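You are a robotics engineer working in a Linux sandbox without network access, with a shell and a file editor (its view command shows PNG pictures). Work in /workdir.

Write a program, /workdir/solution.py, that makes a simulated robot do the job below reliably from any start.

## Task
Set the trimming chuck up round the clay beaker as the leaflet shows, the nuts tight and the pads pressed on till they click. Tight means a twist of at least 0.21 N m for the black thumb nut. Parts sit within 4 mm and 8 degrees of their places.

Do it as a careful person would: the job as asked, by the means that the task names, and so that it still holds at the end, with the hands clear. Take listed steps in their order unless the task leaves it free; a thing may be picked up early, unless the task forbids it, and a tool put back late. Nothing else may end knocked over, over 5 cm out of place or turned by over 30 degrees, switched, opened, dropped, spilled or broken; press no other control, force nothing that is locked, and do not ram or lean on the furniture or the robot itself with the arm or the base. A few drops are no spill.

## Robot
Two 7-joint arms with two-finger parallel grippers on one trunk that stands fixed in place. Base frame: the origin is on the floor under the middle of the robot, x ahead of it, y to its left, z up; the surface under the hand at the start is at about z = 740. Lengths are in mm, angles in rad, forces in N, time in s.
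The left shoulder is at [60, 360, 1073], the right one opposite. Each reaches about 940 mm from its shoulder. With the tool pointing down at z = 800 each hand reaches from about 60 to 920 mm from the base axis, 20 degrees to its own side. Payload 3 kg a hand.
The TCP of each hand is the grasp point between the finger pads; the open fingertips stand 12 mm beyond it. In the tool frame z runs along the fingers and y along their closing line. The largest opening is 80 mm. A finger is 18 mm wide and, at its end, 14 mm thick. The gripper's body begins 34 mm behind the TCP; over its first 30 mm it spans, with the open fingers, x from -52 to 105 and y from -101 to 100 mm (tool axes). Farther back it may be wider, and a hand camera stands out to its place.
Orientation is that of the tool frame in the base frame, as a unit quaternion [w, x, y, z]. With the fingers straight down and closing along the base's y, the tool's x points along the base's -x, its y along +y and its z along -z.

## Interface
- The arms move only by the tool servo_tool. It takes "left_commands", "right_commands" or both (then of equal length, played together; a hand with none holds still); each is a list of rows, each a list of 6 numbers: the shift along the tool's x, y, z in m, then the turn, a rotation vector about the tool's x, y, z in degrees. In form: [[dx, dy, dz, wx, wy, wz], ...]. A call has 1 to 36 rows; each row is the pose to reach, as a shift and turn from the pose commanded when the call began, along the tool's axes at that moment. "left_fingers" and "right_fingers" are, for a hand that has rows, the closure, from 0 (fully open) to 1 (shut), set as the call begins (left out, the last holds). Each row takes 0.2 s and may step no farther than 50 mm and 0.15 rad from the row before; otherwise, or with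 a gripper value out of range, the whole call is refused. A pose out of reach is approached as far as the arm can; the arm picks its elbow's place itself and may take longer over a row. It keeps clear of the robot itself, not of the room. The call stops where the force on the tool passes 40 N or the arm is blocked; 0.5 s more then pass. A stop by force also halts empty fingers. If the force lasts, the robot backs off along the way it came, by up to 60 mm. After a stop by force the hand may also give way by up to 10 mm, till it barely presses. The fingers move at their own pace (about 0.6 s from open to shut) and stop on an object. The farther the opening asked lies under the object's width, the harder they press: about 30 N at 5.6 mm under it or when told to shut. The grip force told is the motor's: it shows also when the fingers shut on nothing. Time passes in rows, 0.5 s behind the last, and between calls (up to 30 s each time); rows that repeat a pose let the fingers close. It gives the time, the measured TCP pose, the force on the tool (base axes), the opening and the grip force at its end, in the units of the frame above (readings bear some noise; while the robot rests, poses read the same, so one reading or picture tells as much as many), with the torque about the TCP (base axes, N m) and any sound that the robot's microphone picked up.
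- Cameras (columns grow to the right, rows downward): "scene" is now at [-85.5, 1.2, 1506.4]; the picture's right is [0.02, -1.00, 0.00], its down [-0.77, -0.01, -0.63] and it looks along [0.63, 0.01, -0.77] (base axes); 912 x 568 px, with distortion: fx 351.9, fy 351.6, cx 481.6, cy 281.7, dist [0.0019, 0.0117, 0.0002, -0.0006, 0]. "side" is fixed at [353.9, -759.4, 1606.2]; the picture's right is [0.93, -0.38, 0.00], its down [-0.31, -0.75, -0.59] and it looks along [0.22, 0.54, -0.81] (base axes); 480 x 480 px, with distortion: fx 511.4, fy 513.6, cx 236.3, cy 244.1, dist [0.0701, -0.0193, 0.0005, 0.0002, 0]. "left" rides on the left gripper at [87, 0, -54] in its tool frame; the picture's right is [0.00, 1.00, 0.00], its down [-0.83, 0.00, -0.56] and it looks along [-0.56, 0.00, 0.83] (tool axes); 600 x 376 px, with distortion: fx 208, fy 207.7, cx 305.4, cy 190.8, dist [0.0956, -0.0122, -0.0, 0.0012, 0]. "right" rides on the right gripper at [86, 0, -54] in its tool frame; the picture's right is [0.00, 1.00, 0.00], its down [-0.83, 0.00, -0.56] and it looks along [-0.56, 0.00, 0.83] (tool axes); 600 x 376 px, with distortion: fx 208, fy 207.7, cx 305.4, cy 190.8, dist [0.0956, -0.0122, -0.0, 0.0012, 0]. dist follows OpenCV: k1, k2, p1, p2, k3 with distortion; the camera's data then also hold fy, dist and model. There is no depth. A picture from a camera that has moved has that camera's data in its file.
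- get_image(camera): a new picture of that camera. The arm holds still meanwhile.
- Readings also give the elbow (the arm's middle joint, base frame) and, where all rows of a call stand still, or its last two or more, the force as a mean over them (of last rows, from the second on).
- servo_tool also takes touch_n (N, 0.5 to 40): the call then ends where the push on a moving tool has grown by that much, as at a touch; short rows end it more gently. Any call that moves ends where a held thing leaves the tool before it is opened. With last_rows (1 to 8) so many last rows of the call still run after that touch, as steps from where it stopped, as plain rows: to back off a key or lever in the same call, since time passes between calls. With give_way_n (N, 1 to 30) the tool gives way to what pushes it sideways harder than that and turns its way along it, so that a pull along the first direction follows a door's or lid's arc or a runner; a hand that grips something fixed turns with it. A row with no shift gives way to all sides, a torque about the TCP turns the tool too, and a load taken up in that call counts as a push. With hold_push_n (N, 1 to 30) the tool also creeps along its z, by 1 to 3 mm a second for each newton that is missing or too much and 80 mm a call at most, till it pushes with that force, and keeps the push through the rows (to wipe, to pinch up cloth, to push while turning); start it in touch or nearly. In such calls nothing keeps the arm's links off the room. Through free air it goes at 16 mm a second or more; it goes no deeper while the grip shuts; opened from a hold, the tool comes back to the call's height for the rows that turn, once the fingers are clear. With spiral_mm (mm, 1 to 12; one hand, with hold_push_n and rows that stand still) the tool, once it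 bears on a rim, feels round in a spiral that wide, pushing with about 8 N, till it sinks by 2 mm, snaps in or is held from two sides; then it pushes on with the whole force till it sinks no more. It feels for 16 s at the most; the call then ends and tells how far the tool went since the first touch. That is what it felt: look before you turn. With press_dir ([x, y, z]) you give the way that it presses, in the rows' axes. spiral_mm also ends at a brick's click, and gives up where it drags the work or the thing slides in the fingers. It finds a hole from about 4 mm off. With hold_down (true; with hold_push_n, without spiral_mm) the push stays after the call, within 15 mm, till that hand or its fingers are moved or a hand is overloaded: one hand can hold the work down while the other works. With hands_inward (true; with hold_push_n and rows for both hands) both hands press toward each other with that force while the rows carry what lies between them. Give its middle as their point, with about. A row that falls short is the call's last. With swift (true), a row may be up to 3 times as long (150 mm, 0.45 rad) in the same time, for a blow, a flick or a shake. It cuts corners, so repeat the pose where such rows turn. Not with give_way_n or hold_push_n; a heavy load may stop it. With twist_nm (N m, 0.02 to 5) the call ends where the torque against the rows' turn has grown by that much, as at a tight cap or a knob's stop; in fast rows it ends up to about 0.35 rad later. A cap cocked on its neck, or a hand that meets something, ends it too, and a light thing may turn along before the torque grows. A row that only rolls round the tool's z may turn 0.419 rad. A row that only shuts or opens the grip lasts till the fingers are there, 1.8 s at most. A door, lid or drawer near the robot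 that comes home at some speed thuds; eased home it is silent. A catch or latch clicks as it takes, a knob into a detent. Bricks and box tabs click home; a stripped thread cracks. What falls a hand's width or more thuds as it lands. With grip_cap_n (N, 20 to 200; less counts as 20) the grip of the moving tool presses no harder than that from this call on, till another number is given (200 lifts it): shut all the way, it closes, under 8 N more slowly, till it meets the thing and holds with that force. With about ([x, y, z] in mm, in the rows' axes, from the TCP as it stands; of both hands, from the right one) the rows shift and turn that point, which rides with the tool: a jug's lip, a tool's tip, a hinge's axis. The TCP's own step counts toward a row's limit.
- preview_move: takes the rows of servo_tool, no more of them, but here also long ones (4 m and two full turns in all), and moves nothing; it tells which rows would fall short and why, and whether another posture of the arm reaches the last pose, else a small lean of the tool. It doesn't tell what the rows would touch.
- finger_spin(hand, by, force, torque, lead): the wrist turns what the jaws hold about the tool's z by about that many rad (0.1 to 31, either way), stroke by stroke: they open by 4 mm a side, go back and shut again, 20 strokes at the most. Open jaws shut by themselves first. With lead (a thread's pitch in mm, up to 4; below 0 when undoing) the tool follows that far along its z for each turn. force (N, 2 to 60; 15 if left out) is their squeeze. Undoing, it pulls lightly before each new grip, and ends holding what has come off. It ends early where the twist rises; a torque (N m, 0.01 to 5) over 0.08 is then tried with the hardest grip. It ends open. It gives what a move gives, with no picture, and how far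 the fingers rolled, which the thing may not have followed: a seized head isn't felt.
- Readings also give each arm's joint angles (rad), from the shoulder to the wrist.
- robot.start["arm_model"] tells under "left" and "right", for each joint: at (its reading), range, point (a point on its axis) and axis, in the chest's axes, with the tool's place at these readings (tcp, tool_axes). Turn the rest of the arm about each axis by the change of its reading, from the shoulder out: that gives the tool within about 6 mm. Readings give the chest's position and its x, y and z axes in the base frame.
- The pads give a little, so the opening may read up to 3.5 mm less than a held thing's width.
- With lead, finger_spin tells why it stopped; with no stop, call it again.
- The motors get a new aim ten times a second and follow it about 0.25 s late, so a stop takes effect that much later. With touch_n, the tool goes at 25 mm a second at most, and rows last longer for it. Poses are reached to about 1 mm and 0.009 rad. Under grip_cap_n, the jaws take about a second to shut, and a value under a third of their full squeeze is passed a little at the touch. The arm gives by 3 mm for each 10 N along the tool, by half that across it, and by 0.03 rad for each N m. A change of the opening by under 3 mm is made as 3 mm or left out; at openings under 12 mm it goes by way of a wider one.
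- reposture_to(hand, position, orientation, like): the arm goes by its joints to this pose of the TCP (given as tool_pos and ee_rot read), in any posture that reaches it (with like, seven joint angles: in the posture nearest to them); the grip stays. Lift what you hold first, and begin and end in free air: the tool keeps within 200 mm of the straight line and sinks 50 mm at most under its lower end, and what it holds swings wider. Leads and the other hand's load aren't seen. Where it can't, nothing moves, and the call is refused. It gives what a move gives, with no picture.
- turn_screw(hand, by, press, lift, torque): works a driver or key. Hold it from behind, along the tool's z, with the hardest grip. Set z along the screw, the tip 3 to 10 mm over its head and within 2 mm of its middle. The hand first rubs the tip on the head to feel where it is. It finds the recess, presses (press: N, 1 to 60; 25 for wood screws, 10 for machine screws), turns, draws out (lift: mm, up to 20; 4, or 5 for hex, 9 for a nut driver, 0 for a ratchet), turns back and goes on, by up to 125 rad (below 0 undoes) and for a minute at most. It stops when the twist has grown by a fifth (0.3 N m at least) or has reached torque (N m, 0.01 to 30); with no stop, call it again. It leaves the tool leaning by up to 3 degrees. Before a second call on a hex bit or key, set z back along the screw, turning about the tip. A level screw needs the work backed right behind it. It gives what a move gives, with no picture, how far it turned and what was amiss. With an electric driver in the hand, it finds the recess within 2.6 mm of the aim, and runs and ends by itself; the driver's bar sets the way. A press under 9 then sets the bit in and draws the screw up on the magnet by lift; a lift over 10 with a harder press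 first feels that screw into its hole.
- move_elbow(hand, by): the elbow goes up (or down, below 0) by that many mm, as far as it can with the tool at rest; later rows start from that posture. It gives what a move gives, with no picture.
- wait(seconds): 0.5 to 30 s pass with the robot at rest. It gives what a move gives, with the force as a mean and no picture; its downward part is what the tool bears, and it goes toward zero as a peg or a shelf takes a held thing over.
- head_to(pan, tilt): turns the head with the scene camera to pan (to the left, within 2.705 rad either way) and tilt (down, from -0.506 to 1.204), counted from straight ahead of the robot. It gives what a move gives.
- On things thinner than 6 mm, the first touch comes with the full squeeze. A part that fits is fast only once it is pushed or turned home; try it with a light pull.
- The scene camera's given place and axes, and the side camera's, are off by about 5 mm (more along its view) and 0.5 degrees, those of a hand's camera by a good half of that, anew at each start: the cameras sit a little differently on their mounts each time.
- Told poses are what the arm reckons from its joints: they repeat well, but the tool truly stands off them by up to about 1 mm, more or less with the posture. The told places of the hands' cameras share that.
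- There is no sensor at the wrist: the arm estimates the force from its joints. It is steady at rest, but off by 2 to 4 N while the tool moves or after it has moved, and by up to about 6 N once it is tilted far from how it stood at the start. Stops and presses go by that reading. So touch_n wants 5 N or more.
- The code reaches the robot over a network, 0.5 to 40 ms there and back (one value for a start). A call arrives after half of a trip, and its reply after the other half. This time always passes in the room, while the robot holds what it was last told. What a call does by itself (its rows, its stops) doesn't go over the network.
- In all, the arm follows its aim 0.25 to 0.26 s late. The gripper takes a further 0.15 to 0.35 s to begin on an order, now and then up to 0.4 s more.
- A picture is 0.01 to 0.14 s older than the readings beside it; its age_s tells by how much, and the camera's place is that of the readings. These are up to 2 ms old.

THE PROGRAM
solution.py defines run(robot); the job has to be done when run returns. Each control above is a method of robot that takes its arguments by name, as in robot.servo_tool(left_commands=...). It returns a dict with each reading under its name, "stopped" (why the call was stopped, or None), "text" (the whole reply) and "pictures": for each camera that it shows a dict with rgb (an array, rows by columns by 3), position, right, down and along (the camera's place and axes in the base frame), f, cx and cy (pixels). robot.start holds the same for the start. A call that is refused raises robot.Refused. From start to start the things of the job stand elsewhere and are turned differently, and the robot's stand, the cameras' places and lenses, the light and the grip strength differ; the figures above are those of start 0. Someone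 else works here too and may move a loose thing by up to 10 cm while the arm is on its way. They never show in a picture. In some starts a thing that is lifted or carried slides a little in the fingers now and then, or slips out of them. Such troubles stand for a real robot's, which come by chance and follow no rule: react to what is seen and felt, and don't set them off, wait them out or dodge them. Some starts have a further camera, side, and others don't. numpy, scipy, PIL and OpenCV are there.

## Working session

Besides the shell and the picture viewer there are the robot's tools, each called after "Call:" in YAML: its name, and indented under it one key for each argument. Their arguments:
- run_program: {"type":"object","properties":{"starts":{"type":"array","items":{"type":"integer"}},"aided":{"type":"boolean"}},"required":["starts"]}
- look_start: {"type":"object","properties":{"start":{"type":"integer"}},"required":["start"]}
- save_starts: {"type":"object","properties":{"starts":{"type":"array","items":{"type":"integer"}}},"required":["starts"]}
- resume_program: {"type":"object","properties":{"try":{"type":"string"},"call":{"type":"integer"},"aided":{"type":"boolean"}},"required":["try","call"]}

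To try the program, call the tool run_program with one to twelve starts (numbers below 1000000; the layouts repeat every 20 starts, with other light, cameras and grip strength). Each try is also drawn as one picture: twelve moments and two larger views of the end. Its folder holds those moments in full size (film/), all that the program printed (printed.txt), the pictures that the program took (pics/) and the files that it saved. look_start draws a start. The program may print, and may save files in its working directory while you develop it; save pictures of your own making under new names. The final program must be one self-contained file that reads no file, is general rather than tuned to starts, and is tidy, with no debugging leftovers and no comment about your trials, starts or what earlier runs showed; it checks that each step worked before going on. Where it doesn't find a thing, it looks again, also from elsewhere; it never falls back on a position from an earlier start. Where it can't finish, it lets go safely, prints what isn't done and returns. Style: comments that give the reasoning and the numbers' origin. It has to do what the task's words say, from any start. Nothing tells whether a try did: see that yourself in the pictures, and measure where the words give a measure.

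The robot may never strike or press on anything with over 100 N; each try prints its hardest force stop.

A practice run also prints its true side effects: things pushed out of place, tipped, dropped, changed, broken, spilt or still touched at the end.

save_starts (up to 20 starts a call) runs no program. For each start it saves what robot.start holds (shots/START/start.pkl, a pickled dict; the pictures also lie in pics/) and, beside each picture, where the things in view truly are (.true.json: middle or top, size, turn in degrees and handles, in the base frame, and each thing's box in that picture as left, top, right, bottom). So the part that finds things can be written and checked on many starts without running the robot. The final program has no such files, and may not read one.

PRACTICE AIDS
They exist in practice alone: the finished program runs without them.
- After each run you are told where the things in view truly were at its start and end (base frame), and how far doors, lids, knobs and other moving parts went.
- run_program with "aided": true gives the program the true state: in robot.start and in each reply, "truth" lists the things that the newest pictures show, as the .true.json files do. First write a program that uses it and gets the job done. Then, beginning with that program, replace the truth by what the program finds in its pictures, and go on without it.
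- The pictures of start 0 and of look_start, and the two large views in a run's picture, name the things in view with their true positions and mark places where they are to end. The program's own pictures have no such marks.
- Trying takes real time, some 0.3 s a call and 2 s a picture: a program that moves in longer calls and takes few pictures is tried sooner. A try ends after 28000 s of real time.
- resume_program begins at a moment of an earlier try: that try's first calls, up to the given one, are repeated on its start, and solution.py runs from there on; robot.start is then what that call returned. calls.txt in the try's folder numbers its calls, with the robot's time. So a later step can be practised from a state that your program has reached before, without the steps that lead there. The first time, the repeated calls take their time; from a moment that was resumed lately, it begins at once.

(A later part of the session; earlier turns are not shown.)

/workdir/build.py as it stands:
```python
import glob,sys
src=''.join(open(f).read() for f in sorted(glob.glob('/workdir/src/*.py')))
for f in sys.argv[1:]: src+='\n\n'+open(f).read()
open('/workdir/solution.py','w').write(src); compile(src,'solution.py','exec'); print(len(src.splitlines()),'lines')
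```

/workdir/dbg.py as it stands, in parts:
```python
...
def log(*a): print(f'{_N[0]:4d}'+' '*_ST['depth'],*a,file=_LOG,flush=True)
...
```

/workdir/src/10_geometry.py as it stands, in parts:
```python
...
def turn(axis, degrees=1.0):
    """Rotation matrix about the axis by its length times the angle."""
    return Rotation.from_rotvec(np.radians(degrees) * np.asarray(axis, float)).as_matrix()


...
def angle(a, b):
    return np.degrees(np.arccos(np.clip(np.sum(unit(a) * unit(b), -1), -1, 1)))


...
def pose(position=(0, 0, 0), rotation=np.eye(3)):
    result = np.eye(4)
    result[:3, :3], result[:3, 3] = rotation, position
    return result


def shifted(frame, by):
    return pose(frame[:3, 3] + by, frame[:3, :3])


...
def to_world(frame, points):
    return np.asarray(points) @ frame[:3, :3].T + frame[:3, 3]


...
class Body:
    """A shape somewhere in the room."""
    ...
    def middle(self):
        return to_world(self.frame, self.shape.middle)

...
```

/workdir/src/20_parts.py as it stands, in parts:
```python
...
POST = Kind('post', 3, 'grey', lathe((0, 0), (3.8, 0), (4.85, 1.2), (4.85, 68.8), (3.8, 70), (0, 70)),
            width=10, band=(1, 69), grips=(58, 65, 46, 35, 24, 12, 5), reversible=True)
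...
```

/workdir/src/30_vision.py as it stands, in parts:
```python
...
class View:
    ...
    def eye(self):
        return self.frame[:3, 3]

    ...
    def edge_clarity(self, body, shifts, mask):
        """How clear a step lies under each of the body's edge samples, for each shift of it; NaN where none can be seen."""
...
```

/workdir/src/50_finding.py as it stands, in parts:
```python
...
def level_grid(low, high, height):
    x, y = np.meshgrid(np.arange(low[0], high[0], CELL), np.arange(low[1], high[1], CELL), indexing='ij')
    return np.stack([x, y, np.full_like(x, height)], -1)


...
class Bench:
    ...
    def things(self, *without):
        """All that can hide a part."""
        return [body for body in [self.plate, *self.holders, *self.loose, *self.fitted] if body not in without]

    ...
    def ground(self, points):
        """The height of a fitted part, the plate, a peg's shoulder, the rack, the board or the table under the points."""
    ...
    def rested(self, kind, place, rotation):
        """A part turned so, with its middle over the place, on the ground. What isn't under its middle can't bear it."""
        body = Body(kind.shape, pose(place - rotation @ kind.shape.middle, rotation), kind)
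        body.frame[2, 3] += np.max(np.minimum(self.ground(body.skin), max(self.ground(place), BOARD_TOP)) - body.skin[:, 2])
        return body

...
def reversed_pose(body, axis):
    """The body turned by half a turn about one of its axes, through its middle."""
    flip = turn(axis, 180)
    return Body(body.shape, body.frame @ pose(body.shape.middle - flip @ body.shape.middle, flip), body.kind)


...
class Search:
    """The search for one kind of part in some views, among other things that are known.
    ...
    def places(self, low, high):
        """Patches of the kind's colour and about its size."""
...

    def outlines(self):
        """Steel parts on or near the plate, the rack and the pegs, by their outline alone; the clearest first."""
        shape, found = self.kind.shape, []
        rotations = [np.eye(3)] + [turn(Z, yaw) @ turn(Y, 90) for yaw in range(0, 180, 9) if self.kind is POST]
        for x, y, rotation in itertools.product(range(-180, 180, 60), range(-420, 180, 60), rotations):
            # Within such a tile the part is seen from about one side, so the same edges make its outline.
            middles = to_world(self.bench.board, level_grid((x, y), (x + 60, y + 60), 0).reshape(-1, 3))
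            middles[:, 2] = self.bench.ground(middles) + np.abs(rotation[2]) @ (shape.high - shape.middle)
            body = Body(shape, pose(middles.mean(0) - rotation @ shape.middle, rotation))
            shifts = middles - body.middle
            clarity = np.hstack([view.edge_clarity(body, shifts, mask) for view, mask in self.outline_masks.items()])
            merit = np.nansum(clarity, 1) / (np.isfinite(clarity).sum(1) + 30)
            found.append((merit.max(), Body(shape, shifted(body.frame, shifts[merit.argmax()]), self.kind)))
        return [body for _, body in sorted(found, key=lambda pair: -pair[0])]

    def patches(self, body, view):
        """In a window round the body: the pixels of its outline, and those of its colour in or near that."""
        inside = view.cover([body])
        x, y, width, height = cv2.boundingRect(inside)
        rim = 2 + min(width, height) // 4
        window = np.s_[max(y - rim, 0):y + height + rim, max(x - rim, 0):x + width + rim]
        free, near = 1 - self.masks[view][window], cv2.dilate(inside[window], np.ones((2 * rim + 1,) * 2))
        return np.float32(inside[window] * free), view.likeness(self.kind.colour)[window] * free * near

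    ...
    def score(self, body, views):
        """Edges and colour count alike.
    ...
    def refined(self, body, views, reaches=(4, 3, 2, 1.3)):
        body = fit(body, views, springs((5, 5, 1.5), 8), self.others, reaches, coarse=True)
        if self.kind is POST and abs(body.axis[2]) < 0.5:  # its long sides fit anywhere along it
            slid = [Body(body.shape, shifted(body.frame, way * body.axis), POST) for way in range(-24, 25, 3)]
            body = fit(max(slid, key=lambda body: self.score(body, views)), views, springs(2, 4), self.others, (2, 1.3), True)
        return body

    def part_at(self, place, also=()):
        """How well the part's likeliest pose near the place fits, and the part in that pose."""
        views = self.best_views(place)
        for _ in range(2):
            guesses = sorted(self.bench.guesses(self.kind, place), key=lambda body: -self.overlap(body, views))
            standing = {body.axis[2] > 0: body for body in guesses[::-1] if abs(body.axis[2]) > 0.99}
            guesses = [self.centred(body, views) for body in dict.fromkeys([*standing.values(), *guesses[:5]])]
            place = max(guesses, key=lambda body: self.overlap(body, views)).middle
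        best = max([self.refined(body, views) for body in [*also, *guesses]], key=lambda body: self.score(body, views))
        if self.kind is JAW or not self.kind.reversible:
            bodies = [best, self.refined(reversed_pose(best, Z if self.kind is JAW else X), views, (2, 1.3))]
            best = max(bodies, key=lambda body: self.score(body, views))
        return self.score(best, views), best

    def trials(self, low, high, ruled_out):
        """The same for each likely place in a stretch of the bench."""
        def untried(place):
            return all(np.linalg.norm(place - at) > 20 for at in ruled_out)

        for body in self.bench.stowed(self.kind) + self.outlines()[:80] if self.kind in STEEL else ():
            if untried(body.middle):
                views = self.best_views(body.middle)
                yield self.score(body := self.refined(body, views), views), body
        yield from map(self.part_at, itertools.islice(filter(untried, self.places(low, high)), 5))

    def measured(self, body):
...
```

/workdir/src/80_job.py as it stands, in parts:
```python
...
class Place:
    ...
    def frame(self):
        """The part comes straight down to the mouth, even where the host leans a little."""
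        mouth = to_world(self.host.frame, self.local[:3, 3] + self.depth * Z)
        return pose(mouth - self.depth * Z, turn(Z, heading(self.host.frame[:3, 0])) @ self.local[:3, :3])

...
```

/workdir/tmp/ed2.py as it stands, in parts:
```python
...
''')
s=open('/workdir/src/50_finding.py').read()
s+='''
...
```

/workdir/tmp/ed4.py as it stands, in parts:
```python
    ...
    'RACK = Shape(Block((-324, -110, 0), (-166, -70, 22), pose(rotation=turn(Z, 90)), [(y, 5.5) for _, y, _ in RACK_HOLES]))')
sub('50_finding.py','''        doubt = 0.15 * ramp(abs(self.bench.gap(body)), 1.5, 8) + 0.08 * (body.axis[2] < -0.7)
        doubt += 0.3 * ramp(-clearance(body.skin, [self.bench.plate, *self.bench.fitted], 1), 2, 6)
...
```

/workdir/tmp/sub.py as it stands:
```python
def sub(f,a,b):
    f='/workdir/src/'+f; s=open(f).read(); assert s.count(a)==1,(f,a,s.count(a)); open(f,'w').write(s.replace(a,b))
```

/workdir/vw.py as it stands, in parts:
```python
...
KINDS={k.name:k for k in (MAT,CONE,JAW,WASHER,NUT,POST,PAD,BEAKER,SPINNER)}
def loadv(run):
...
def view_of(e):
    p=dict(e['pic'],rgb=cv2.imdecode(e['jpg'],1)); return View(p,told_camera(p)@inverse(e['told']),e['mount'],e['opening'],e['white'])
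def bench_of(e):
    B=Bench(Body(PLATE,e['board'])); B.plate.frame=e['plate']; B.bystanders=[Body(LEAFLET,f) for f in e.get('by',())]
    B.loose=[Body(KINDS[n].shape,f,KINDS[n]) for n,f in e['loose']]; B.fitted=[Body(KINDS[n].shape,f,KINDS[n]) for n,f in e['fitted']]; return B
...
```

View /workdir/tmp/m2.png

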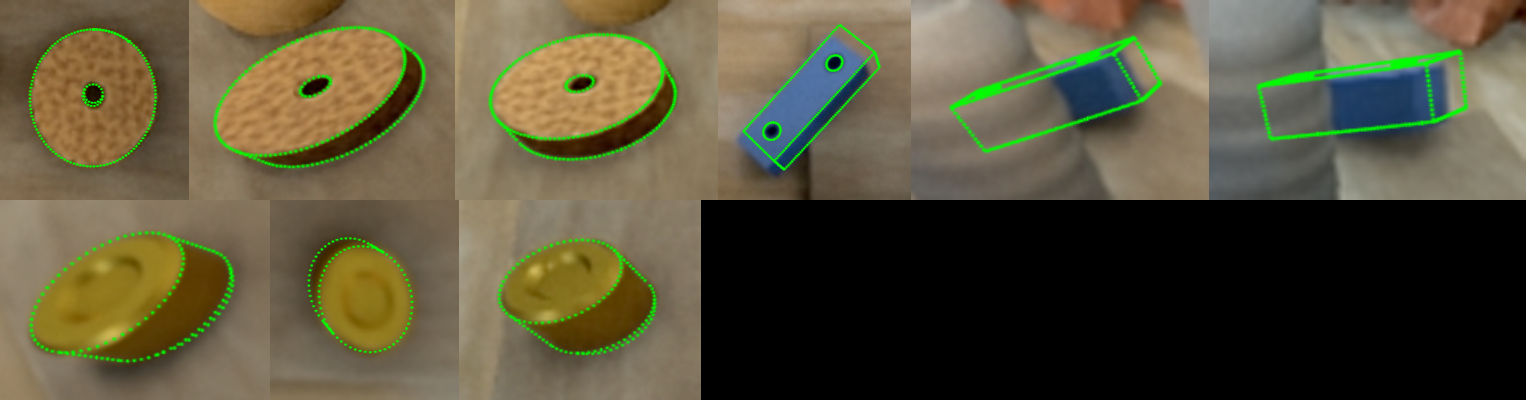

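```bash
cd /workdir && cat > tmp/insp.py <<'E'
from vw import *
import re
def inspections(run,names=None):
    """(kind, entries of the two views, logged score, logged middle, tilt)"""
    E=loadv(run); L=open(f'runs/{run}/log.txt').read().split('\n'); pics=[]
    for l in L:
        if '. pic' in l: pics.append(int(l[:4]))
        m=re.match(r'\s*(\d+)\s+= (-?[\d.]+) ([a-z ]+)\[(.*?)\] t(\d+)',l)
        if m and (not names or m.group(3) in names) and all(n in E for n in pics[-2:]):
            yield KINDS[m.group(3)],[E[n] for n in pics[-2:]],float(m.group(2)),np.array(m.group(4).split(),float),int(m.group(5))
E
cat > tmp/r2.py <<'E'
from insp import *
for run in sys.argv[2:]:
    o=run
    for k,es,sc,p,t in inspections(run,sys.argv[1].split(',')):
        if sc<0.4: continue
        B=bench_of(es[0]); b=min((x for x in B.loose if x.kind is k),key=lambda x:np.linalg.norm(x.middle-p)); V=[view_of(e) for e in es]
        S=Search(B,k,V,B.things(b),b.middle[2]); s,q=S.part_at(b.middle,[b])
        r=S.refined(B.rested(k,q.middle,reversed_pose(q,X).frame[:3,:3]),V); r2=S.refined(reversed_pose(q,X),V); s2=max(S.score(r,V),S.score(r2,V))
        o+=f" {k.name[-3:]}@{es[1]['n']} t{angle(q.axis,Z):.0f} {100*s:.0f}/{100*s2:.0f}"
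    print(o,flush=True)
E
timeout 570 ./py tmp/r2.py "spinner,pad,thumb nut" $(cd runs; ls -d 024_* 025_*)
```

```text
024_start40 ner@80 t0 76/55 pad@88 t0 76/57 nut@96 t0 76/39 pad@130 t1 78/53 nut@158 t1 75/50 pad@166 t91 80/72 nut@176 t1 77/50
024_start41 ner@83 t0 73/68 pad@93 t0 79/59 nut@101 t1 75/41 pad@160 t0 78/57 nut@168 t58 70/52 pad@176 t0 81/60 nut@184 t21 75/57
024_start43 ner@73 t0 81/75 nut@79 t0 79/41 pad@89 t0 81/62 nut@127 t0 77/39 nut@151 t1 81/45 pad@159 t1 83/63 pad@168 t0 82/62
024_start47 ner@88 t1 74/65 nut@96 t1 79/43 pad@102 t0 79/60 nut@150 t1 79/48 pad@158 t91 82/67 pad@176 t0 83/60 nut@184 t1 79/37
024_start48 ner@96 t0 77/71 pad@112 t0 77/58 nut@169 t0 70/40 nut@175 t1 71/42 pad@183 t1 78/59 pad@191 t92 79/68 nut@220 t1 69/36
024_start49 ner@100 t0 82/77 pad@108 t0 81/61 nut@114 t1 82/41 pad@122 t0 80/60 nut@133 t57 74/46 pad@190 t1 80/63 nut@198 t1 75/45 pad@960 t1 78/61 pad@1042 t1 80/62 pad@1058 t1 80/60 pad@1075 t1 80/62
024_start52 ner@96 t1 78/59 pad@108 t0 83/63 pad@116 t1 81/61 nut@129 t1 72/43 pad@167 t1 74/55 nut@189 t1 75/53 nut@197 t0 68/41
024_start53 ner@82 t0 73/68 pad@108 t0 80/61 nut@114 t1 69/37 pad@152 t0 85/62 nut@178 t1 70/41 pad@186 t0 82/64 nut@194 t0 76/37 ner@1001 t1 77/70
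024_start54 ner@79 t0 76/69 nut@89 t67 44/47 pad@95 t1 83/60 pad@103 t1 83/61 pad@109 t1 83/62 nut@115 t0 78/46 nut@166 t0 75/44 nut@713 t89 43/40 pad@749 t1 74/60 nut@779 t1 70/43
024_start57 ner@93 t0 74/65 pad@110 t0 80/61 nut@116 t1 83/43 pad@167 t1 79/65 pad@173 t1 80/64 nut@181 t53 72/45 nut@189 t90 75/53 nut@818 t1 79/42
024_start58 ner@90 t1 73/67 pad@111 t1 78/58 nut@119 t1 65/39 nut@178 t1 67/38 pad@188 t0 77/58 pad@196 t0 77/58 nut@208 t1 68/38
024_start59 ner@96 t0 73/63 pad@104 t1 79/61 nut@112 t0 77/47 pad@146 t1 77/61 pad@172 t0 79/62 nut@178 t1 73/35 nut@186 t1 75/45 nut@648 t1 77/42 pad@1300 t0 79/63
025_start101 ner@86 t0 78/74 pad@96 t1 82/63 nut@104 t1 77/41 pad@161 t0 80/59 nut@169 t58 67/51 pad@177 t0 82/59 nut@185 t6 56/42
025_start103 ner@73 t1 78/73 nut@79 t1 72/39 pad@90 t0 81/62 nut@128 t2 75/36 nut@148 t1 75/43 pad@156 t0 82/61 pad@164 t1 84/62 nut@573 t1 76/38 nut@810 t1 62/32 pad@1405 t1 78/63 pad@1460 t90 77/75 pad@1557 t0 82/64 pad@1610 t90 76/74 ner@1640 t1 78/73 pad@1678 t90 80/72 pad@1774 t94 51/47 pad@1811 t89 80/70
025_start108 ner@98 t1 80/69 pad@108 t1 81/61 nut@114 t1 78/40 nut@171 t1 79/45 nut@177 t1 76/44 pad@185 t1 82/61 pad@193 t91 82/72 nut@438 t2 69/41
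```

```bash
cd /workdir && cat > tmp/ed5.py <<'E'
from sub import sub
s=open('/workdir/src/50_finding.py').read()
a=s.index('    def outlines(self):'); b=s.index('    def patches')
s=s[:a]+'''    def outlined(self, place, rotation):
        """How clear the outline of the part, turned so, is at best in a 60 mm tile round the place, and the part there."""
        shape, middles = self.kind.shape, place + level_grid((-30, -30), (30, 30), 0).reshape(-1, 3)
        middles[:, 2] = self.bench.ground(middles) + np.abs(rotation[2]) @ (shape.high - shape.middle)
        # Within the tile the part is seen from about one side, so the same edges make its outline.
        body = Body(shape, pose(middles.mean(0) - rotation @ shape.middle, rotation))
        shifts = middles - body.middle
        clarity = np.hstack([view.edge_clarity(body, shifts, mask) for view, mask in self.outline_masks.items()])
        merit = np.nansum(clarity, 1) / (np.isfinite(clarity).sum(1) + 30)
        return merit.max(), Body(shape, shifted(body.frame, shifts[merit.argmax()]), self.kind)

    def outlines(self):
        """Steel parts on or near the plate, the rack and the pegs, by their outline alone; the clearest first."""
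        rotations = [np.eye(3)] + [turn(Z, yaw) @ turn(Y, 90) for yaw in range(0, 180, 9) if self.kind is POST]
        found = [self.outlined(to_world(self.bench.board, (x, y, 0)), rotation)
                 for x in range(-150, 151, 60) for y in range(-390, 151, 60) for rotation in rotations]
        return [body for _, body in sorted(found, key=lambda pair: -pair[0])]

'''+s[b:]
open('/workdir/src/50_finding.py','w').write(s)
sub('50_finding.py','''        yield from map(self.part_at, itertools.islice(filter(untried, self.places(low, high)), 5))
''','''        for place in itertools.islice(filter(untried, self.places(low, high)), 5):
            yield self.part_at(place, [self.outlined(place, np.eye(3))[1]])  # a neighbour may have the same colour
''')
sub('50_finding.py','def part_at(self, place, also=()):','def part_at(self, place, also):')
sub('50_finding.py','''"""How well the part's likeliest pose near the place fits, and the part in that pose."""''','''"""How well the likeliest of the usual poses near the place and of some more fits, and the part in that pose."""''')
E
./py tmp/ed5.py; timeout 570 ./py t_find.py 13 15 16 17 19 | cut -c1-220; ./py build.py dbg.py slip.py
```

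```text
13 9s  jaw 83,84,81, pad 75,77,73, spi 72, mat 78, con 69, bea 63, nut 69,71,73, !beaker e4 tilt 84/89 y0 !spinner e1 tilt 178/0 y0 []
15 9s  jaw 86,88,84, pad 80,67,79, spi 76, mat 76, con 76, bea 70, nut 65,73,67, []
16 11s  jaw 77,74,86, pad 80,70,77, spi 71, mat 71, con 54, bea 72, nut 70,65,70, [('nut', 20)]
17 14s  jaw 88,76,83, pad 78,74,79, spi 76, mat 79, con 58, bea 76, nut 76,54,43, [('nut', 97)]
19 12s  jaw 77,80,57, pad 77,76,77, spi 73, mat 80, con 68, bea 56, nut 74,76,67, !jaw e3 tilt 1/0 y0 !jaw e8 tilt 19/18 y179 !mat e3 tilt 1/0 y0 []
2075 lines
```

Call:
run_program:
  starts: [101,102,104,105,106,109,110,111,115,116]
  aided: true

```text
start 101: the program ran to its end; ended at 2413 s after 1433 calls; force stops 0; side effects: none; picture: runs/026_start101/film.png
truly, at the start (base frame, mm): chuck plate middle [715.0, 25.0, 789.0], turned -90.0 degrees; chuck jaw middle [808.0, 222.0, 761.0], turned 66.0 degrees; nylon washer middle [730.0, -145.0, 766.0], turned -90.0 degrees; steel chuck post middle [805.0, -165.0, 787.0], turned -90.0 degrees; chuck jaw middle [676.0, 271.0, 761.0], turned 44.0 degrees; nylon washer middle [730.0, -195.0, 766.0], turned -90.0 degrees; steel chuck post middle [805.0, -220.0, 787.0], turned -90.0 degrees; chuck jaw middle [730.0, 403.0, 759.0], turned 32.0 degrees; nylon washer middle [730.0, -245.0, 766.0], turned -90.0 degrees; steel chuck post middle [805.0, -275.0, 787.0], turned -90.0 degrees; cork mat middle [585.0, 205.0, 758.0], turned -90.0 degrees; wooden centring cone middle [543.0, 307.0, 771.0], turned -45.0 degrees; upturned clay beaker middle [633.0, 386.0, 796.0], turned -32.0 degrees; brass trimming spinner middle [567.0, 91.0, 762.0], turned 8.0 degrees; black thumb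 nut middle [655.0, -145.0, 760.0], turned 90.0 degrees; rubber pad middle [569.0, -91.0, 765.0], turned -167.0 degrees
truly, at the end (base frame, mm): chuck plate middle [714.0, 27.0, 789.0], turned -90.0 degrees; chuck jaw middle [678.0, 89.0, 791.0], turned 121.0 degrees; nylon washer middle [667.0, -55.0, 802.0], turned -13.0 degrees; steel chuck post middle [805.0, -165.0, 787.0], turned -90.0 degrees; chuck jaw middle [786.0, 27.0, 791.0], turned 1.0 degrees; nylon washer middle [809.0, 27.0, 802.0], turned -29.0 degrees; steel chuck post middle [805.0, -220.0, 787.0], turned -90.0 degrees; chuck jaw middle [679.0, -35.0, 791.0], turned -120.0 degrees; nylon washer middle [668.0, 108.0, 802.0], turned -88.0 degrees; steel chuck post middle [805.0, -275.0, 787.0], turned -90.0 degrees; cork mat middle [714.0, 27.0, 788.0], turned -76.0 degrees; wooden centring cone middle [714.0, 28.0, 813.0], turned -46.0 degrees; upturned clay beaker middle [811.0, 345.0, 796.0], turned -57.0 degrees; brass trimming spinner middle [569.0, 305.0, 762.0], turned 6.0 degrees; black thumb nut middle [808.0, 27.0, 812.0], turned 104.0 degrees; rubber pad middle [569.0, -91.0, 765.0], turned -167.0 degrees
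Trying again: injected jaw.
Trying again: the thumb nut is not plainly in its place.
Trying again: injected spinner.
Not finished: a step has not come off in twenty moves. Fitted so far: {'cork mat': 1, 'cone': 1, 'jaw': 3, 'washer': 3, 'thumb nut': 2}.
calls [1433, 213] cpu 346

start 102: the program ran to its end; ended at 2578 s after 1654 calls; force stops 0; side effects: none; picture: runs/026_start102/film.png
truly, at the start (base frame, mm): chuck plate middle [615.0, 25.0, 789.0], turned -90.0 degrees; chuck jaw middle [752.0, 312.0, 761.0], turned 84.0 degrees; nylon washer middle [630.0, -145.0, 766.0], turned -90.0 degrees; steel chuck post middle [705.0, -165.0, 787.0], turned -90.0 degrees; chuck jaw middle [568.0, 261.0, 761.0], turned 148.0 degrees; nylon washer middle [630.0, -195.0, 766.0], turned -90.0 degrees; steel chuck post middle [705.0, -220.0, 787.0], turned -90.0 degrees; chuck jaw middle [666.0, 350.0, 761.0], turned -20.0 degrees; nylon washer middle [630.0, -245.0, 766.0], turned -90.0 degrees; steel chuck post middle [705.0, -275.0, 787.0], turned -90.0 degrees; cork mat middle [485.0, 205.0, 758.0], turned -90.0 degrees; wooden centring cone middle [537.0, 351.0, 771.0], turned 75.0 degrees; upturned clay beaker middle [454.0, 367.0, 796.0], turned 21.0 degrees; brass trimming spinner middle [455.0, 71.0, 762.0], turned -105.0 degrees; black thumb nut middle [574.0, -147.0, 760.0], turned 169.0 degrees; rubber pad middle [480.0, -145.0, 765.0], turned 90.0 degrees
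truly, at the end (base frame, mm): chuck plate middle [614.0, 24.0, 789.0], turned -90.0 degrees; chuck jaw middle [578.0, -37.0, 791.0], turned -119.0 degrees; nylon washer middle [567.0, -57.0, 802.0], turned -49.0 degrees; steel chuck post middle [593.0, -11.0, 817.0], turned -86.0 degrees; chuck jaw middle [578.0, 85.0, 791.0], turned 121.0 degrees; nylon washer middle [566.0, 105.0, 802.0], turned -93.0 degrees; steel chuck post middle [657.0, 24.0, 817.0], turned -89.0 degrees; chuck jaw middle [686.0, 24.0, 791.0], turned 0.0 degrees; nylon washer middle [708.0, 25.0, 802.0], turned -59.0 degrees; steel chuck post middle [593.0, 60.0, 817.0], turned -104.0 degrees; cork mat middle [615.0, 24.0, 788.0], turned 154.0 degrees; wooden centring cone middle [615.0, 24.0, 813.0], turned 75.0 degrees; upturned clay beaker middle [614.0, 24.0, 838.0], turned 29.0 degrees; brass trimming spinner middle [615.0, 25.0, 886.0], turned 92.0 degrees; black thumb nut middle [708.0, 25.0, 812.0], turned 147.0 degrees; rubber pad middle [593.0, -11.0, 849.0], turned 90.0 degrees
Trying again: injected cork mat.
Trying again: injected jaw.
Trying again: the washer is not plainly in its place.
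Trying again: the thumb nut is not plainly in its place.
Trying again: the thumb nut is not plainly in its place.
Trying again: the pad is not plainly in its place.
Trying again: the pad is not plainly in its place.
Trying again: injected beaker.
Trying again: the spinner is not plainly in its place.
The chuck is set up.
calls [1654, 256] cpu 195

start 104: the program ran to its end; ended at 2648 s after 1519 calls; force stops 1, the hardest at 40 N; side effects: none; picture: runs/026_start104/film.png
truly, at the start (base frame, mm): chuck plate middle [615.0, -25.0, 789.0], turned -90.0 degrees; chuck jaw middle [566.0, 167.0, 761.0], turned 116.0 degrees; nylon washer middle [630.0, -195.0, 766.0], turned -90.0 degrees; steel chuck post middle [705.0, -215.0, 787.0], turned -90.0 degrees; chuck jaw middle [468.0, 325.0, 761.0], turned -99.0 degrees; nylon washer middle [630.0, -245.0, 766.0], turned -90.0 degrees; steel chuck post middle [705.0, -270.0, 787.0], turned -90.0 degrees; chuck jaw middle [608.0, 280.0, 761.0], turned -94.0 degrees; nylon washer middle [630.0, -295.0, 766.0], turned -90.0 degrees; steel chuck post middle [705.0, -325.0, 787.0], turned -90.0 degrees; cork mat middle [485.0, 155.0, 758.0], turned -90.0 degrees; wooden centring cone middle [681.0, 252.0, 771.0], turned -28.0 degrees; upturned clay beaker middle [542.0, 384.0, 784.0], turned -173.0 degrees; brass trimming spinner middle [458.0, 52.0, 762.0], turned 163.0 degrees; black thumb nut middle [555.0, -195.0, 760.0], turned 90.0 degrees; rubber pad middle [480.0, -195.0, 765.0], turned 90.0 degrees
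truly, at the end (base frame, mm): chuck plate middle [617.0, -24.0, 789.0], turned -91.0 degrees; chuck jaw middle [689.0, -24.0, 791.0], turned -1.0 degrees; nylon washer middle [568.0, -104.0, 802.0], turned -30.0 degrees; steel chuck post middle [596.0, -60.0, 817.0], turned -15.0 degrees; chuck jaw middle [581.0, -85.0, 791.0], turned -121.0 degrees; nylon washer middle [572.0, 59.0, 802.0], turned -90.0 degrees; steel chuck post middle [596.0, 15.0, 817.0], turned -53.0 degrees; chuck jaw middle [583.0, 40.0, 791.0], turned 119.0 degrees; nylon washer middle [712.0, -25.0, 802.0], turned -91.0 degrees; steel chuck post middle [661.0, -24.0, 817.0], turned -74.0 degrees; cork mat middle [618.0, -23.0, 788.0], turned -73.0 degrees; wooden centring cone middle [617.0, -23.0, 813.0], turned -27.0 degrees; upturned clay beaker middle [542.0, 384.0, 784.0], turned -173.0 degrees; brass trimming spinner middle [458.0, 52.0, 762.0], turned 163.0 degrees; black thumb nut middle [572.0, 59.0, 812.0], turned 77.0 degrees; rubber pad middle [596.0, -60.0, 849.0], turned 89.0 degrees
Trying again: injected jaw.
Trying again: injected jaw.
Trying again: injected jaw.
Trying again: the post is not plainly in its place.
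Trying again: the pad has not clicked.
Trying again: the pad has not clicked.
Trying again: the pad has not clicked.
Trying again: the pad has not clicked.
Trying again: the pad has not clicked.
Trying again: the pad has not clicked.
Trying again: the pad has not clicked.
Trying again: the pad has not clicked.
Trying again: the pad has not clicked.
Trying again: the pad has not clicked.
Trying again: the pad has not clicked.
Trying again: the pad has not clicked.
Trying again: the pad has not clicked.
Trying again: the pad has not clicked.
Trying again: the pad has not clicked.
Trying again: the pad has not clicked.
Trying again: the pad has not clicked.
Trying again: the pad has not clicked.
Trying again: the pad has not clicked.
Trying again: the pad has not clicked.
Not finished: a step has not come off in twenty moves. Fitted so far: {'cork mat': 1, 'cone': 1, 'jaw': 3, 'washer': 3, 'thumb nut': 3, 'post': 3, 'pad': 3}.
calls [1519, 201] cpu 444

start 105: the program ran to its end; ended at 1951 s after 1120 calls; force stops 0; side effects: none; picture: runs/026_start105/film.png
truly, at the start (base frame, mm): chuck plate middle [515.0, -25.0, 789.0], turned -90.0 degrees; chuck jaw middle [586.0, 152.0, 761.0], turned 10.0 degrees; nylon washer middle [530.0, -195.0, 766.0], turned -90.0 degrees; steel chuck post middle [605.0, -215.0, 787.0], turned -90.0 degrees; chuck jaw middle [624.0, 231.0, 761.0], turned 103.0 degrees; nylon washer middle [530.0, -245.0, 766.0], turned -90.0 degrees; steel chuck post middle [605.0, -270.0, 787.0], turned -90.0 degrees; chuck jaw middle [538.0, 395.0, 749.0], turned 3.0 degrees; nylon washer middle [530.0, -295.0, 766.0], turned -90.0 degrees; steel chuck post middle [605.0, -325.0, 787.0], turned -90.0 degrees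; cork mat middle [385.0, 155.0, 758.0], turned -90.0 degrees; wooden centring cone middle [616.0, 328.0, 771.0], turned -168.0 degrees; upturned clay beaker middle [416.0, 396.0, 784.0], turned 43.0 degrees; brass trimming spinner middle [370.0, 60.0, 762.0], turned -90.0 degrees; black thumb nut middle [422.0, -174.0, 760.0], turned 90.0 degrees; rubber pad middle [469.0, -175.0, 765.0], turned -138.0 degrees
truly, at the end (base frame, mm): chuck plate middle [515.0, -25.0, 789.0], turned -91.0 degrees; chuck jaw middle [587.0, -25.0, 791.0], turned -1.0 degrees; nylon washer middle [469.0, 57.0, 802.0], turned -122.0 degrees; steel chuck post middle [494.0, -60.0, 817.0], turned -90.0 degrees; chuck jaw middle [480.0, -86.0, 791.0], turned -120.0 degrees; nylon washer middle [468.0, -105.0, 802.0], turned -46.0 degrees; steel chuck post middle [506.0, 8.0, 827.0], turned -138.0 degrees; chuck jaw middle [481.0, 37.0, 791.0], turned 119.0 degrees; nylon washer middle [609.0, -25.0, 802.0], turned -90.0 degrees; steel chuck post middle [558.0, -24.0, 817.0], turned -89.0 degrees; cork mat middle [516.0, -24.0, 788.0], turned -89.0 degrees; wooden centring cone middle [515.0, -25.0, 813.0], turned -166.0 degrees; upturned clay beaker middle [416.0, 396.0, 784.0], turned 43.0 degrees; brass trimming spinner middle [370.0, 60.0, 762.0], turned -90.0 degrees; black thumb nut middle [467.0, -105.0, 812.0], turned 75.0 degrees; rubber pad middle [565.0, 57.0, 795.0], turned 159.0 degrees
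Trying again: the jaw is not plainly in its place.
Trying again: injected jaw.
Trying again: the post is not plainly in its place.
Trying again: the post is not plainly in its place.
Not finished: the post can not be gripped where it lies. Fitted so far: {'cork mat': 1, 'cone': 1, 'jaw': 3, 'washer': 3, 'thumb nut': 3, 'post': 2}.
calls [1120, 169] cpu 512

start 106: the program ran to its end; ended at 2333 s after 1489 calls; force stops 0; side effects: none; picture: runs/026_start106/film.png
truly, at the start (base frame, mm): chuck plate middle [715.0, -25.0, 789.0], turned -90.0 degrees; chuck jaw middle [802.0, 147.0, 761.0], turned -159.0 degrees; nylon washer middle [730.0, -195.0, 766.0], turned -90.0 degrees; steel chuck post middle [805.0, -215.0, 787.0], turned -90.0 degrees; chuck jaw middle [711.0, 260.0, 761.0], turned -170.0 degrees; nylon washer middle [730.0, -245.0, 766.0], turned -90.0 degrees; steel chuck post middle [805.0, -270.0, 787.0], turned -90.0 degrees; chuck jaw middle [781.0, 313.0, 761.0], turned 171.0 degrees; nylon washer middle [730.0, -295.0, 766.0], turned -90.0 degrees; steel chuck post middle [805.0, -325.0, 787.0], turned -90.0 degrees; cork mat middle [610.0, 186.0, 758.0], turned 101.0 degrees; wooden centring cone middle [563.0, 336.0, 771.0], turned -97.0 degrees; upturned clay beaker middle [658.0, 382.0, 784.0], turned -107.0 degrees; brass trimming spinner middle [570.0, 60.0, 762.0], turned -90.0 degrees; black thumb nut middle [557.0, -125.0, 760.0], turned 56.0 degrees; rubber pad middle [564.0, -29.0, 765.0], turned 180.0 degrees
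truly, at the end (base frame, mm): chuck plate middle [715.0, -25.0, 789.0], turned -90.0 degrees; chuck jaw middle [681.0, 37.0, 791.0], turned 119.0 degrees; nylon washer middle [669.0, 58.0, 802.0], turned -133.0 degrees; steel chuck post middle [695.0, -61.0, 817.0], turned -76.0 degrees; chuck jaw middle [788.0, -26.0, 791.0], turned 0.0 degrees; nylon washer middle [810.0, -25.0, 802.0], turned -61.0 degrees; steel chuck post middle [695.0, 12.0, 817.0], turned -73.0 degrees; chuck jaw middle [680.0, -86.0, 791.0], turned -121.0 degrees; nylon washer middle [668.0, -106.0, 802.0], turned -31.0 degrees; steel chuck post middle [759.0, -25.0, 817.0], turned -73.0 degrees; cork mat middle [715.0, -26.0, 788.0], turned 88.0 degrees; wooden centring cone middle [716.0, -25.0, 813.0], turned -68.0 degrees; upturned clay beaker middle [716.0, -25.0, 838.0], turned -122.0 degrees; brass trimming spinner middle [716.0, -24.0, 886.0], turned -91.0 degrees; black thumb nut middle [668.0, -106.0, 812.0], turned 35.0 degrees; rubber pad middle [759.0, -25.0, 849.0], turned 174.0 degrees
Trying again: injected cone.
Trying again: the jaw is not plainly in its place.
Trying again: the jaw is not where it was.
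Trying again: injected jaw.
Trying again: the jaw slipped out of the fingers.
Trying again: the jaw slipped out of the fingers.
Trying again: injected thumb nut.
Trying again: the pad is not plainly in its place.
Trying again: injected beaker.
The chuck is set up.
calls [1489, 204] cpu 193

start 109: the program ran to its end; ended at 2501 s after 1435 calls; force stops 1, the hardest at 40 N; side effects: none; picture: runs/026_start109/film.png
truly, at the start (base frame, mm): chuck plate middle [515.0, 25.0, 789.0], turned -90.0 degrees; chuck jaw middle [484.0, 226.0, 761.0], turned -9.0 degrees; nylon washer middle [530.0, -145.0, 766.0], turned -90.0 degrees; steel chuck post middle [605.0, -165.0, 787.0], turned -90.0 degrees; chuck jaw middle [603.0, 273.0, 761.0], turned 27.0 degrees; nylon washer middle [530.0, -195.0, 766.0], turned -90.0 degrees; steel chuck post middle [605.0, -220.0, 787.0], turned -90.0 degrees; chuck jaw middle [464.0, 392.0, 761.0], turned -165.0 degrees; nylon washer middle [530.0, -245.0, 766.0], turned -90.0 degrees; steel chuck post middle [605.0, -275.0, 787.0], turned -90.0 degrees; cork mat middle [328.0, 183.0, 756.0], turned -141.0 degrees; wooden centring cone middle [544.0, 418.0, 759.0], turned -172.0 degrees; upturned clay beaker middle [340.0, 300.0, 796.0], turned 59.0 degrees; brass trimming spinner middle [365.0, -24.0, 762.0], turned 171.0 degrees; black thumb nut middle [455.0, -145.0, 760.0], turned 90.0 degrees; rubber pad middle [380.0, -145.0, 765.0], turned 90.0 degrees
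truly, at the end (base frame, mm): chuck plate middle [517.0, 26.0, 789.0], turned -91.0 degrees; chuck jaw middle [480.0, -35.0, 791.0], turned -121.0 degrees; nylon washer middle [610.0, 25.0, 802.0], turned -91.0 degrees; steel chuck post middle [560.0, 25.0, 817.0], turned -63.0 degrees; chuck jaw middle [589.0, 25.0, 791.0], turned -1.0 degrees; nylon washer middle [469.0, -55.0, 802.0], turned -46.0 degrees; steel chuck post middle [497.0, 63.0, 817.0], turned -62.0 degrees; chuck jaw middle [482.0, 89.0, 791.0], turned 119.0 degrees; nylon washer middle [470.0, 108.0, 802.0], turned -92.0 degrees; steel chuck post middle [496.0, -10.0, 817.0], turned -23.0 degrees; cork mat middle [518.0, 26.0, 788.0], turned 173.0 degrees; wooden centring cone middle [517.0, 26.0, 813.0], turned -179.0 degrees; upturned clay beaker middle [369.0, 305.0, 796.0], turned 61.0 degrees; brass trimming spinner middle [365.0, -24.0, 762.0], turned 171.0 degrees; black thumb nut middle [611.0, 25.0, 812.0], turned 169.0 degrees; rubber pad middle [456.0, -200.0, 765.0], turned 84.0 degrees
Trying again: the cone is not plainly in its place.
Trying again: the jaw is not plainly in its place.
Trying again: the jaw is not where it was.
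Trying again: the thumb nut is not plainly in its place.
Trying again: injected thumb nut.
Trying again: the post is not plainly in its place.
Trying again: the pad has not clicked.
Trying again: the pad has not clicked.
Trying again: the pad has not clicked.
Trying again: the pad has not clicked.
Trying again: the pad has not clicked.
Trying again: the pad has not clicked.
Trying again: the pad has not clicked.
Trying again: the pad has not clicked.
Trying again: the pad has not clicked.
Trying again: the pad has not clicked.
Trying again: the pad has not clicked.
Trying again: the pad has not clicked.
Trying again: the pad has not clicked.
Trying again: the pad has not clicked.
Trying again: the pad has not clicked.
Trying again: the pad has not clicked.
Trying again: the pad has not clicked.
Trying again: the pad has not clicked.
Trying again: the pad has not clicked.
Trying again: the pad has not clicked.
Not finished: a step has not come off in twenty moves. Fitted so far: {'cork mat': 1, 'cone': 1, 'jaw': 3, 'washer': 3, 'thumb nut': 3, 'post': 3, 'pad': 1}.
calls [1435, 190] cpu 179

start 110: the program ran to its end; ended at 2062 s after 1306 calls; force stops 0; side effects: none; picture: runs/026_start110/film.png
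truly, at the start (base frame, mm): chuck plate middle [665.0, 25.0, 789.0], turned -90.0 degrees; chuck jaw middle [639.0, 233.0, 761.0], turned -3.0 degrees; nylon washer middle [680.0, -145.0, 766.0], turned -90.0 degrees; steel chuck post middle [755.0, -165.0, 787.0], turned -90.0 degrees; chuck jaw middle [692.0, 310.0, 761.0], turned 120.0 degrees; nylon washer middle [680.0, -195.0, 766.0], turned -90.0 degrees; steel chuck post middle [755.0, -220.0, 787.0], turned -90.0 degrees; chuck jaw middle [660.0, 447.0, 749.0], turned 154.0 degrees; nylon washer middle [680.0, -245.0, 766.0], turned -90.0 degrees; steel chuck post middle [755.0, -275.0, 787.0], turned -90.0 degrees; cork mat middle [482.0, 219.0, 757.0], turned -172.0 degrees; wooden centring cone middle [580.0, 326.0, 771.0], turned 81.0 degrees; upturned clay beaker middle [558.0, 460.0, 769.0], turned -178.0 degrees; brass trimming spinner middle [520.0, 110.0, 762.0], turned -90.0 degrees; black thumb nut middle [630.0, -147.0, 760.0], turned -63.0 degrees; rubber pad middle [547.0, -146.0, 765.0], turned 175.0 degrees
truly, at the end (base frame, mm): chuck plate middle [665.0, 26.0, 789.0], turned -90.0 degrees; chuck jaw middle [736.0, 25.0, 791.0], turned 0.0 degrees; nylon washer middle [619.0, 107.0, 802.0], turned -91.0 degrees; steel chuck post middle [708.0, 25.0, 817.0], turned -90.0 degrees; chuck jaw middle [630.0, 88.0, 791.0], turned 119.0 degrees; nylon washer middle [759.0, 25.0, 802.0], turned -86.0 degrees; steel chuck post middle [644.0, -11.0, 817.0], turned -15.0 degrees; chuck jaw middle [629.0, -36.0, 791.0], turned -121.0 degrees; nylon washer middle [618.0, -56.0, 802.0], turned -15.0 degrees; steel chuck post middle [644.0, 62.0, 817.0], turned -74.0 degrees; cork mat middle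 [666.0, 26.0, 788.0], turned 141.0 degrees; wooden centring cone middle [665.0, 27.0, 813.0], turned 79.0 degrees; upturned clay beaker middle [666.0, 28.0, 838.0], turned -1.0 degrees; brass trimming spinner middle [666.0, 28.0, 886.0], turned -92.0 degrees; black thumb nut middle [759.0, 25.0, 812.0], turned -72.0 degrees; rubber pad middle [644.0, -11.0, 849.0], turned 173.0 degrees
Trying again: injected jaw.
Trying again: the jaw is not where it was.
Trying again: the jaw is not plainly in its place.
Trying again: the washer is not plainly in its place.
Trying again: injected washer.
Trying again: the pad slipped out of the fingers.
Trying again: injected pad.
The chuck is set up.
calls [1306, 188] cpu 149

start 111: the program ran to its end; ended at 1641 s after 1060 calls; force stops 0; side effects: none; picture: runs/026_start111/film.png
truly, at the start (base frame, mm): chuck plate middle [615.0, 75.0, 789.0], turned -90.0 degrees; chuck jaw middle [662.0, 255.0, 761.0], turned -180.0 degrees; nylon washer middle [630.0, -95.0, 766.0], turned -90.0 degrees; steel chuck post middle [705.0, -115.0, 787.0], turned -90.0 degrees; chuck jaw middle [636.0, 476.0, 749.0], turned -165.0 degrees; nylon washer middle [630.0, -145.0, 766.0], turned -90.0 degrees; steel chuck post middle [705.0, -170.0, 787.0], turned -90.0 degrees; chuck jaw middle [688.0, 357.0, 761.0], turned -150.0 degrees; nylon washer middle [630.0, -195.0, 766.0], turned -90.0 degrees; steel chuck post middle [705.0, -225.0, 787.0], turned -90.0 degrees; cork mat middle [476.0, 244.0, 758.0], turned -163.0 degrees; wooden centring cone middle [562.0, 341.0, 771.0], turned -103.0 degrees; upturned clay beaker middle [489.0, 478.0, 784.0], turned 175.0 degrees; brass trimming spinner middle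 [470.0, 160.0, 762.0], turned -90.0 degrees; black thumb nut middle [529.0, -93.0, 760.0], turned 11.0 degrees; rubber pad middle [725.0, -77.0, 765.0], turned 148.0 degrees
truly, at the end (base frame, mm): chuck plate middle [615.0, 75.0, 789.0], turned -90.0 degrees; chuck jaw middle [579.0, 14.0, 791.0], turned -120.0 degrees; nylon washer middle [708.0, 75.0, 802.0], turned -90.0 degrees; steel chuck post middle [705.0, -115.0, 787.0], turned -90.0 degrees; chuck jaw middle [578.0, 137.0, 791.0], turned 120.0 degrees; nylon washer middle [616.0, 13.0, 784.0], turned -117.0 degrees; steel chuck post middle [705.0, -170.0, 787.0], turned -90.0 degrees; chuck jaw middle [685.0, 75.0, 791.0], turned 0.0 degrees; nylon washer middle [568.0, -6.0, 802.0], turned -60.0 degrees; steel chuck post middle [705.0, -225.0, 787.0], turned -90.0 degrees; cork mat middle [616.0, 75.0, 788.0], turned -149.0 degrees; wooden centring cone middle [615.0, 76.0, 813.0], turned -106.0 degrees; upturned clay beaker middle [489.0, 478.0, 784.0], turned 175.0 degrees; brass trimming spinner middle [470.0, 160.0, 762.0], turned -90.0 degrees; black thumb nut middle [529.0, -93.0, 760.0], turned 11.0 degrees; rubber pad middle [725.0, -77.0, 765.0], turned 148.0 degrees
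Trying again: injected jaw.
Trying again: injected washer.
Trying again: the fingers did not get round the washer.
Trying again: the fingers did not get round the washer.
Trying again: the fingers did not get round the washer.
Trying again: the fingers did not get round the washer.
Trying again: the fingers did not get round the washer.
Trying again: the fingers did not get round the washer.
Trying again: the fingers did not get round the washer.
Trying again: the fingers did not get round the washer.
Trying again: the fingers did not get round the washer.
Trying again: the fingers did not get round the washer.
Trying again: the fingers did not get round the washer.
Trying again: the fingers did not get round the washer.
Trying again: the fingers did not get round the washer.
Trying again: the fingers did not get round the washer.
Trying again: the fingers did not get round the washer.
Trying again: the fingers did not get round the washer.
Trying again: the washer is not where it was.
Trying again: the fingers did not get round the washer.
Trying again: the fingers did not get round the washer.
Not finished: a step has not come off in twenty moves. Fitted so far: {'cork mat': 1, 'cone': 1, 'jaw': 3, 'washer': 2}.
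calls [1060, 204] cpu 186

start 115: the program ran to its end; ended at 2392 s after 1423 calls; force stops 0; side effects: none; picture: runs/026_start115/film.png
truly, at the start (base frame, mm): chuck plate middle [615.0, -75.0, 789.0], turned -90.0 degrees; chuck jaw middle [623.0, 105.0, 761.0], turned -34.0 degrees; nylon washer middle [630.0, -245.0, 766.0], turned -90.0 degrees; steel chuck post middle [705.0, -265.0, 787.0], turned -90.0 degrees; chuck jaw middle [642.0, 332.0, 755.0], turned -53.0 degrees; nylon washer middle [630.0, -295.0, 766.0], turned -90.0 degrees; steel chuck post middle [705.0, -320.0, 787.0], turned -90.0 degrees; chuck jaw middle [705.0, 184.0, 761.0], turned 1.0 degrees; nylon washer middle [630.0, -345.0, 766.0], turned -90.0 degrees; steel chuck post middle [705.0, -375.0, 787.0], turned -90.0 degrees; cork mat middle [485.0, 105.0, 758.0], turned -90.0 degrees; wooden centring cone middle [497.0, 176.0, 771.0], turned 104.0 degrees; upturned clay beaker middle [507.0, 326.0, 784.0], turned 96.0 degrees; brass trimming spinner middle [456.0, -35.0, 762.0], turned 38.0 degrees; black thumb nut middle [551.0, -282.0, 760.0], turned 67.0 degrees; rubber pad middle [502.0, -242.0, 765.0], turned 111.0 degrees
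truly, at the end (base frame, mm): chuck plate middle [616.0, -74.0, 789.0], turned -91.0 degrees; chuck jaw middle [579.0, -135.0, 791.0], turned -121.0 degrees; nylon washer middle [568.0, -155.0, 802.0], turned -11.0 degrees; steel chuck post middle [594.0, -36.0, 817.0], turned 81.0 degrees; chuck jaw middle [580.0, -11.0, 791.0], turned 119.0 degrees; nylon washer middle [710.0, -75.0, 802.0], turned -90.0 degrees; steel chuck post middle [659.0, -75.0, 817.0], turned -74.0 degrees; chuck jaw middle [688.0, -76.0, 791.0], turned -1.0 degrees; nylon washer middle [570.0, 8.0, 802.0], turned -1.0 degrees; steel chuck post middle [594.0, -110.0, 817.0], turned -1.0 degrees; cork mat middle [616.0, -75.0, 788.0], turned -46.0 degrees; wooden centring cone middle [616.0, -74.0, 813.0], turned 103.0 degrees; upturned clay beaker middle [618.0, -74.0, 838.0], turned 173.0 degrees; brass trimming spinner middle [618.0, -75.0, 886.0], turned 38.0 degrees; black thumb nut middle [570.0, 8.0, 812.0], turned 140.0 degrees; rubber pad middle [594.0, -36.0, 849.0], turned 112.0 degrees
Trying again: the jaw is not plainly in its place.
Trying again: injected thumb nut.
Trying again: the post is not plainly in its place.
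Trying again: the post is not plainly in its place.
Trying again: the beaker is not plainly in its place.
The chuck is set up.
calls [1423, 203] cpu 390

start 116: the program ran to its end; ended at 707 s after 476 calls; force stops 0; side effects: none; picture: runs/026_start116/film.png
truly, at the start (base frame, mm): chuck plate middle [565.0, -75.0, 789.0], turned -90.0 degrees; chuck jaw middle [684.0, 107.0, 761.0], turned 174.0 degrees; nylon washer middle [580.0, -245.0, 766.0], turned -90.0 degrees; steel chuck post middle [655.0, -265.0, 787.0], turned -90.0 degrees; chuck jaw middle [649.0, 271.0, 761.0], turned 75.0 degrees; nylon washer middle [580.0, -295.0, 766.0], turned -90.0 degrees; steel chuck post middle [655.0, -320.0, 787.0], turned -90.0 degrees; chuck jaw middle [492.0, 343.0, 749.0], turned -44.0 degrees; nylon washer middle [580.0, -345.0, 766.0], turned -90.0 degrees; steel chuck post middle [655.0, -375.0, 787.0], turned -90.0 degrees; cork mat middle [382.0, 77.0, 757.0], turned 169.0 degrees; wooden centring cone middle [398.0, 293.0, 771.0], turned -93.0 degrees; upturned clay beaker middle [443.0, 166.0, 796.0], turned -127.0 degrees; brass trimming spinner middle [413.0, -82.0, 762.0], turned -32.0 degrees; black thumb nut middle [518.0, -249.0, 760.0], turned 106.0 degrees; rubber pad middle [453.0, -242.0, 765.0], turned -152.0 degrees
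truly, at the end (base frame, mm): chuck plate middle [565.0, -75.0, 789.0], turned -90.0 degrees; chuck jaw middle [684.0, 107.0, 761.0], turned 174.0 degrees; nylon washer middle [580.0, -245.0, 766.0], turned -90.0 degrees; steel chuck post middle [655.0, -265.0, 787.0], turned -90.0 degrees; chuck jaw middle [649.0, 271.0, 761.0], turned 75.0 degrees; nylon washer middle [580.0, -295.0, 766.0], turned -90.0 degrees; steel chuck post middle [655.0, -320.0, 787.0], turned -90.0 degrees; chuck jaw middle [492.0, 343.0, 749.0], turned -44.0 degrees; nylon washer middle [580.0, -345.0, 766.0], turned -90.0 degrees; steel chuck post middle [655.0, -375.0, 787.0], turned -90.0 degrees; cork mat middle [565.0, -74.0, 788.0], turned 127.0 degrees; wooden centring cone middle [452.0, 176.0, 859.0], turned -93.0 degrees; upturned clay beaker middle [443.0, 166.0, 796.0], turned -127.0 degrees; brass trimming spinner middle [413.0, -82.0, 762.0], turned -32.0 degrees; black thumb nut middle [518.0, -249.0, 760.0], turned 106.0 degrees; rubber pad middle [453.0, -242.0, 765.0], turned -152.0 degrees
Trying again: injected cone.
Not finished: no cone is to be found. Fitted so far: {'cork mat': 1}.
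calls [476, 120] cpu 82
```

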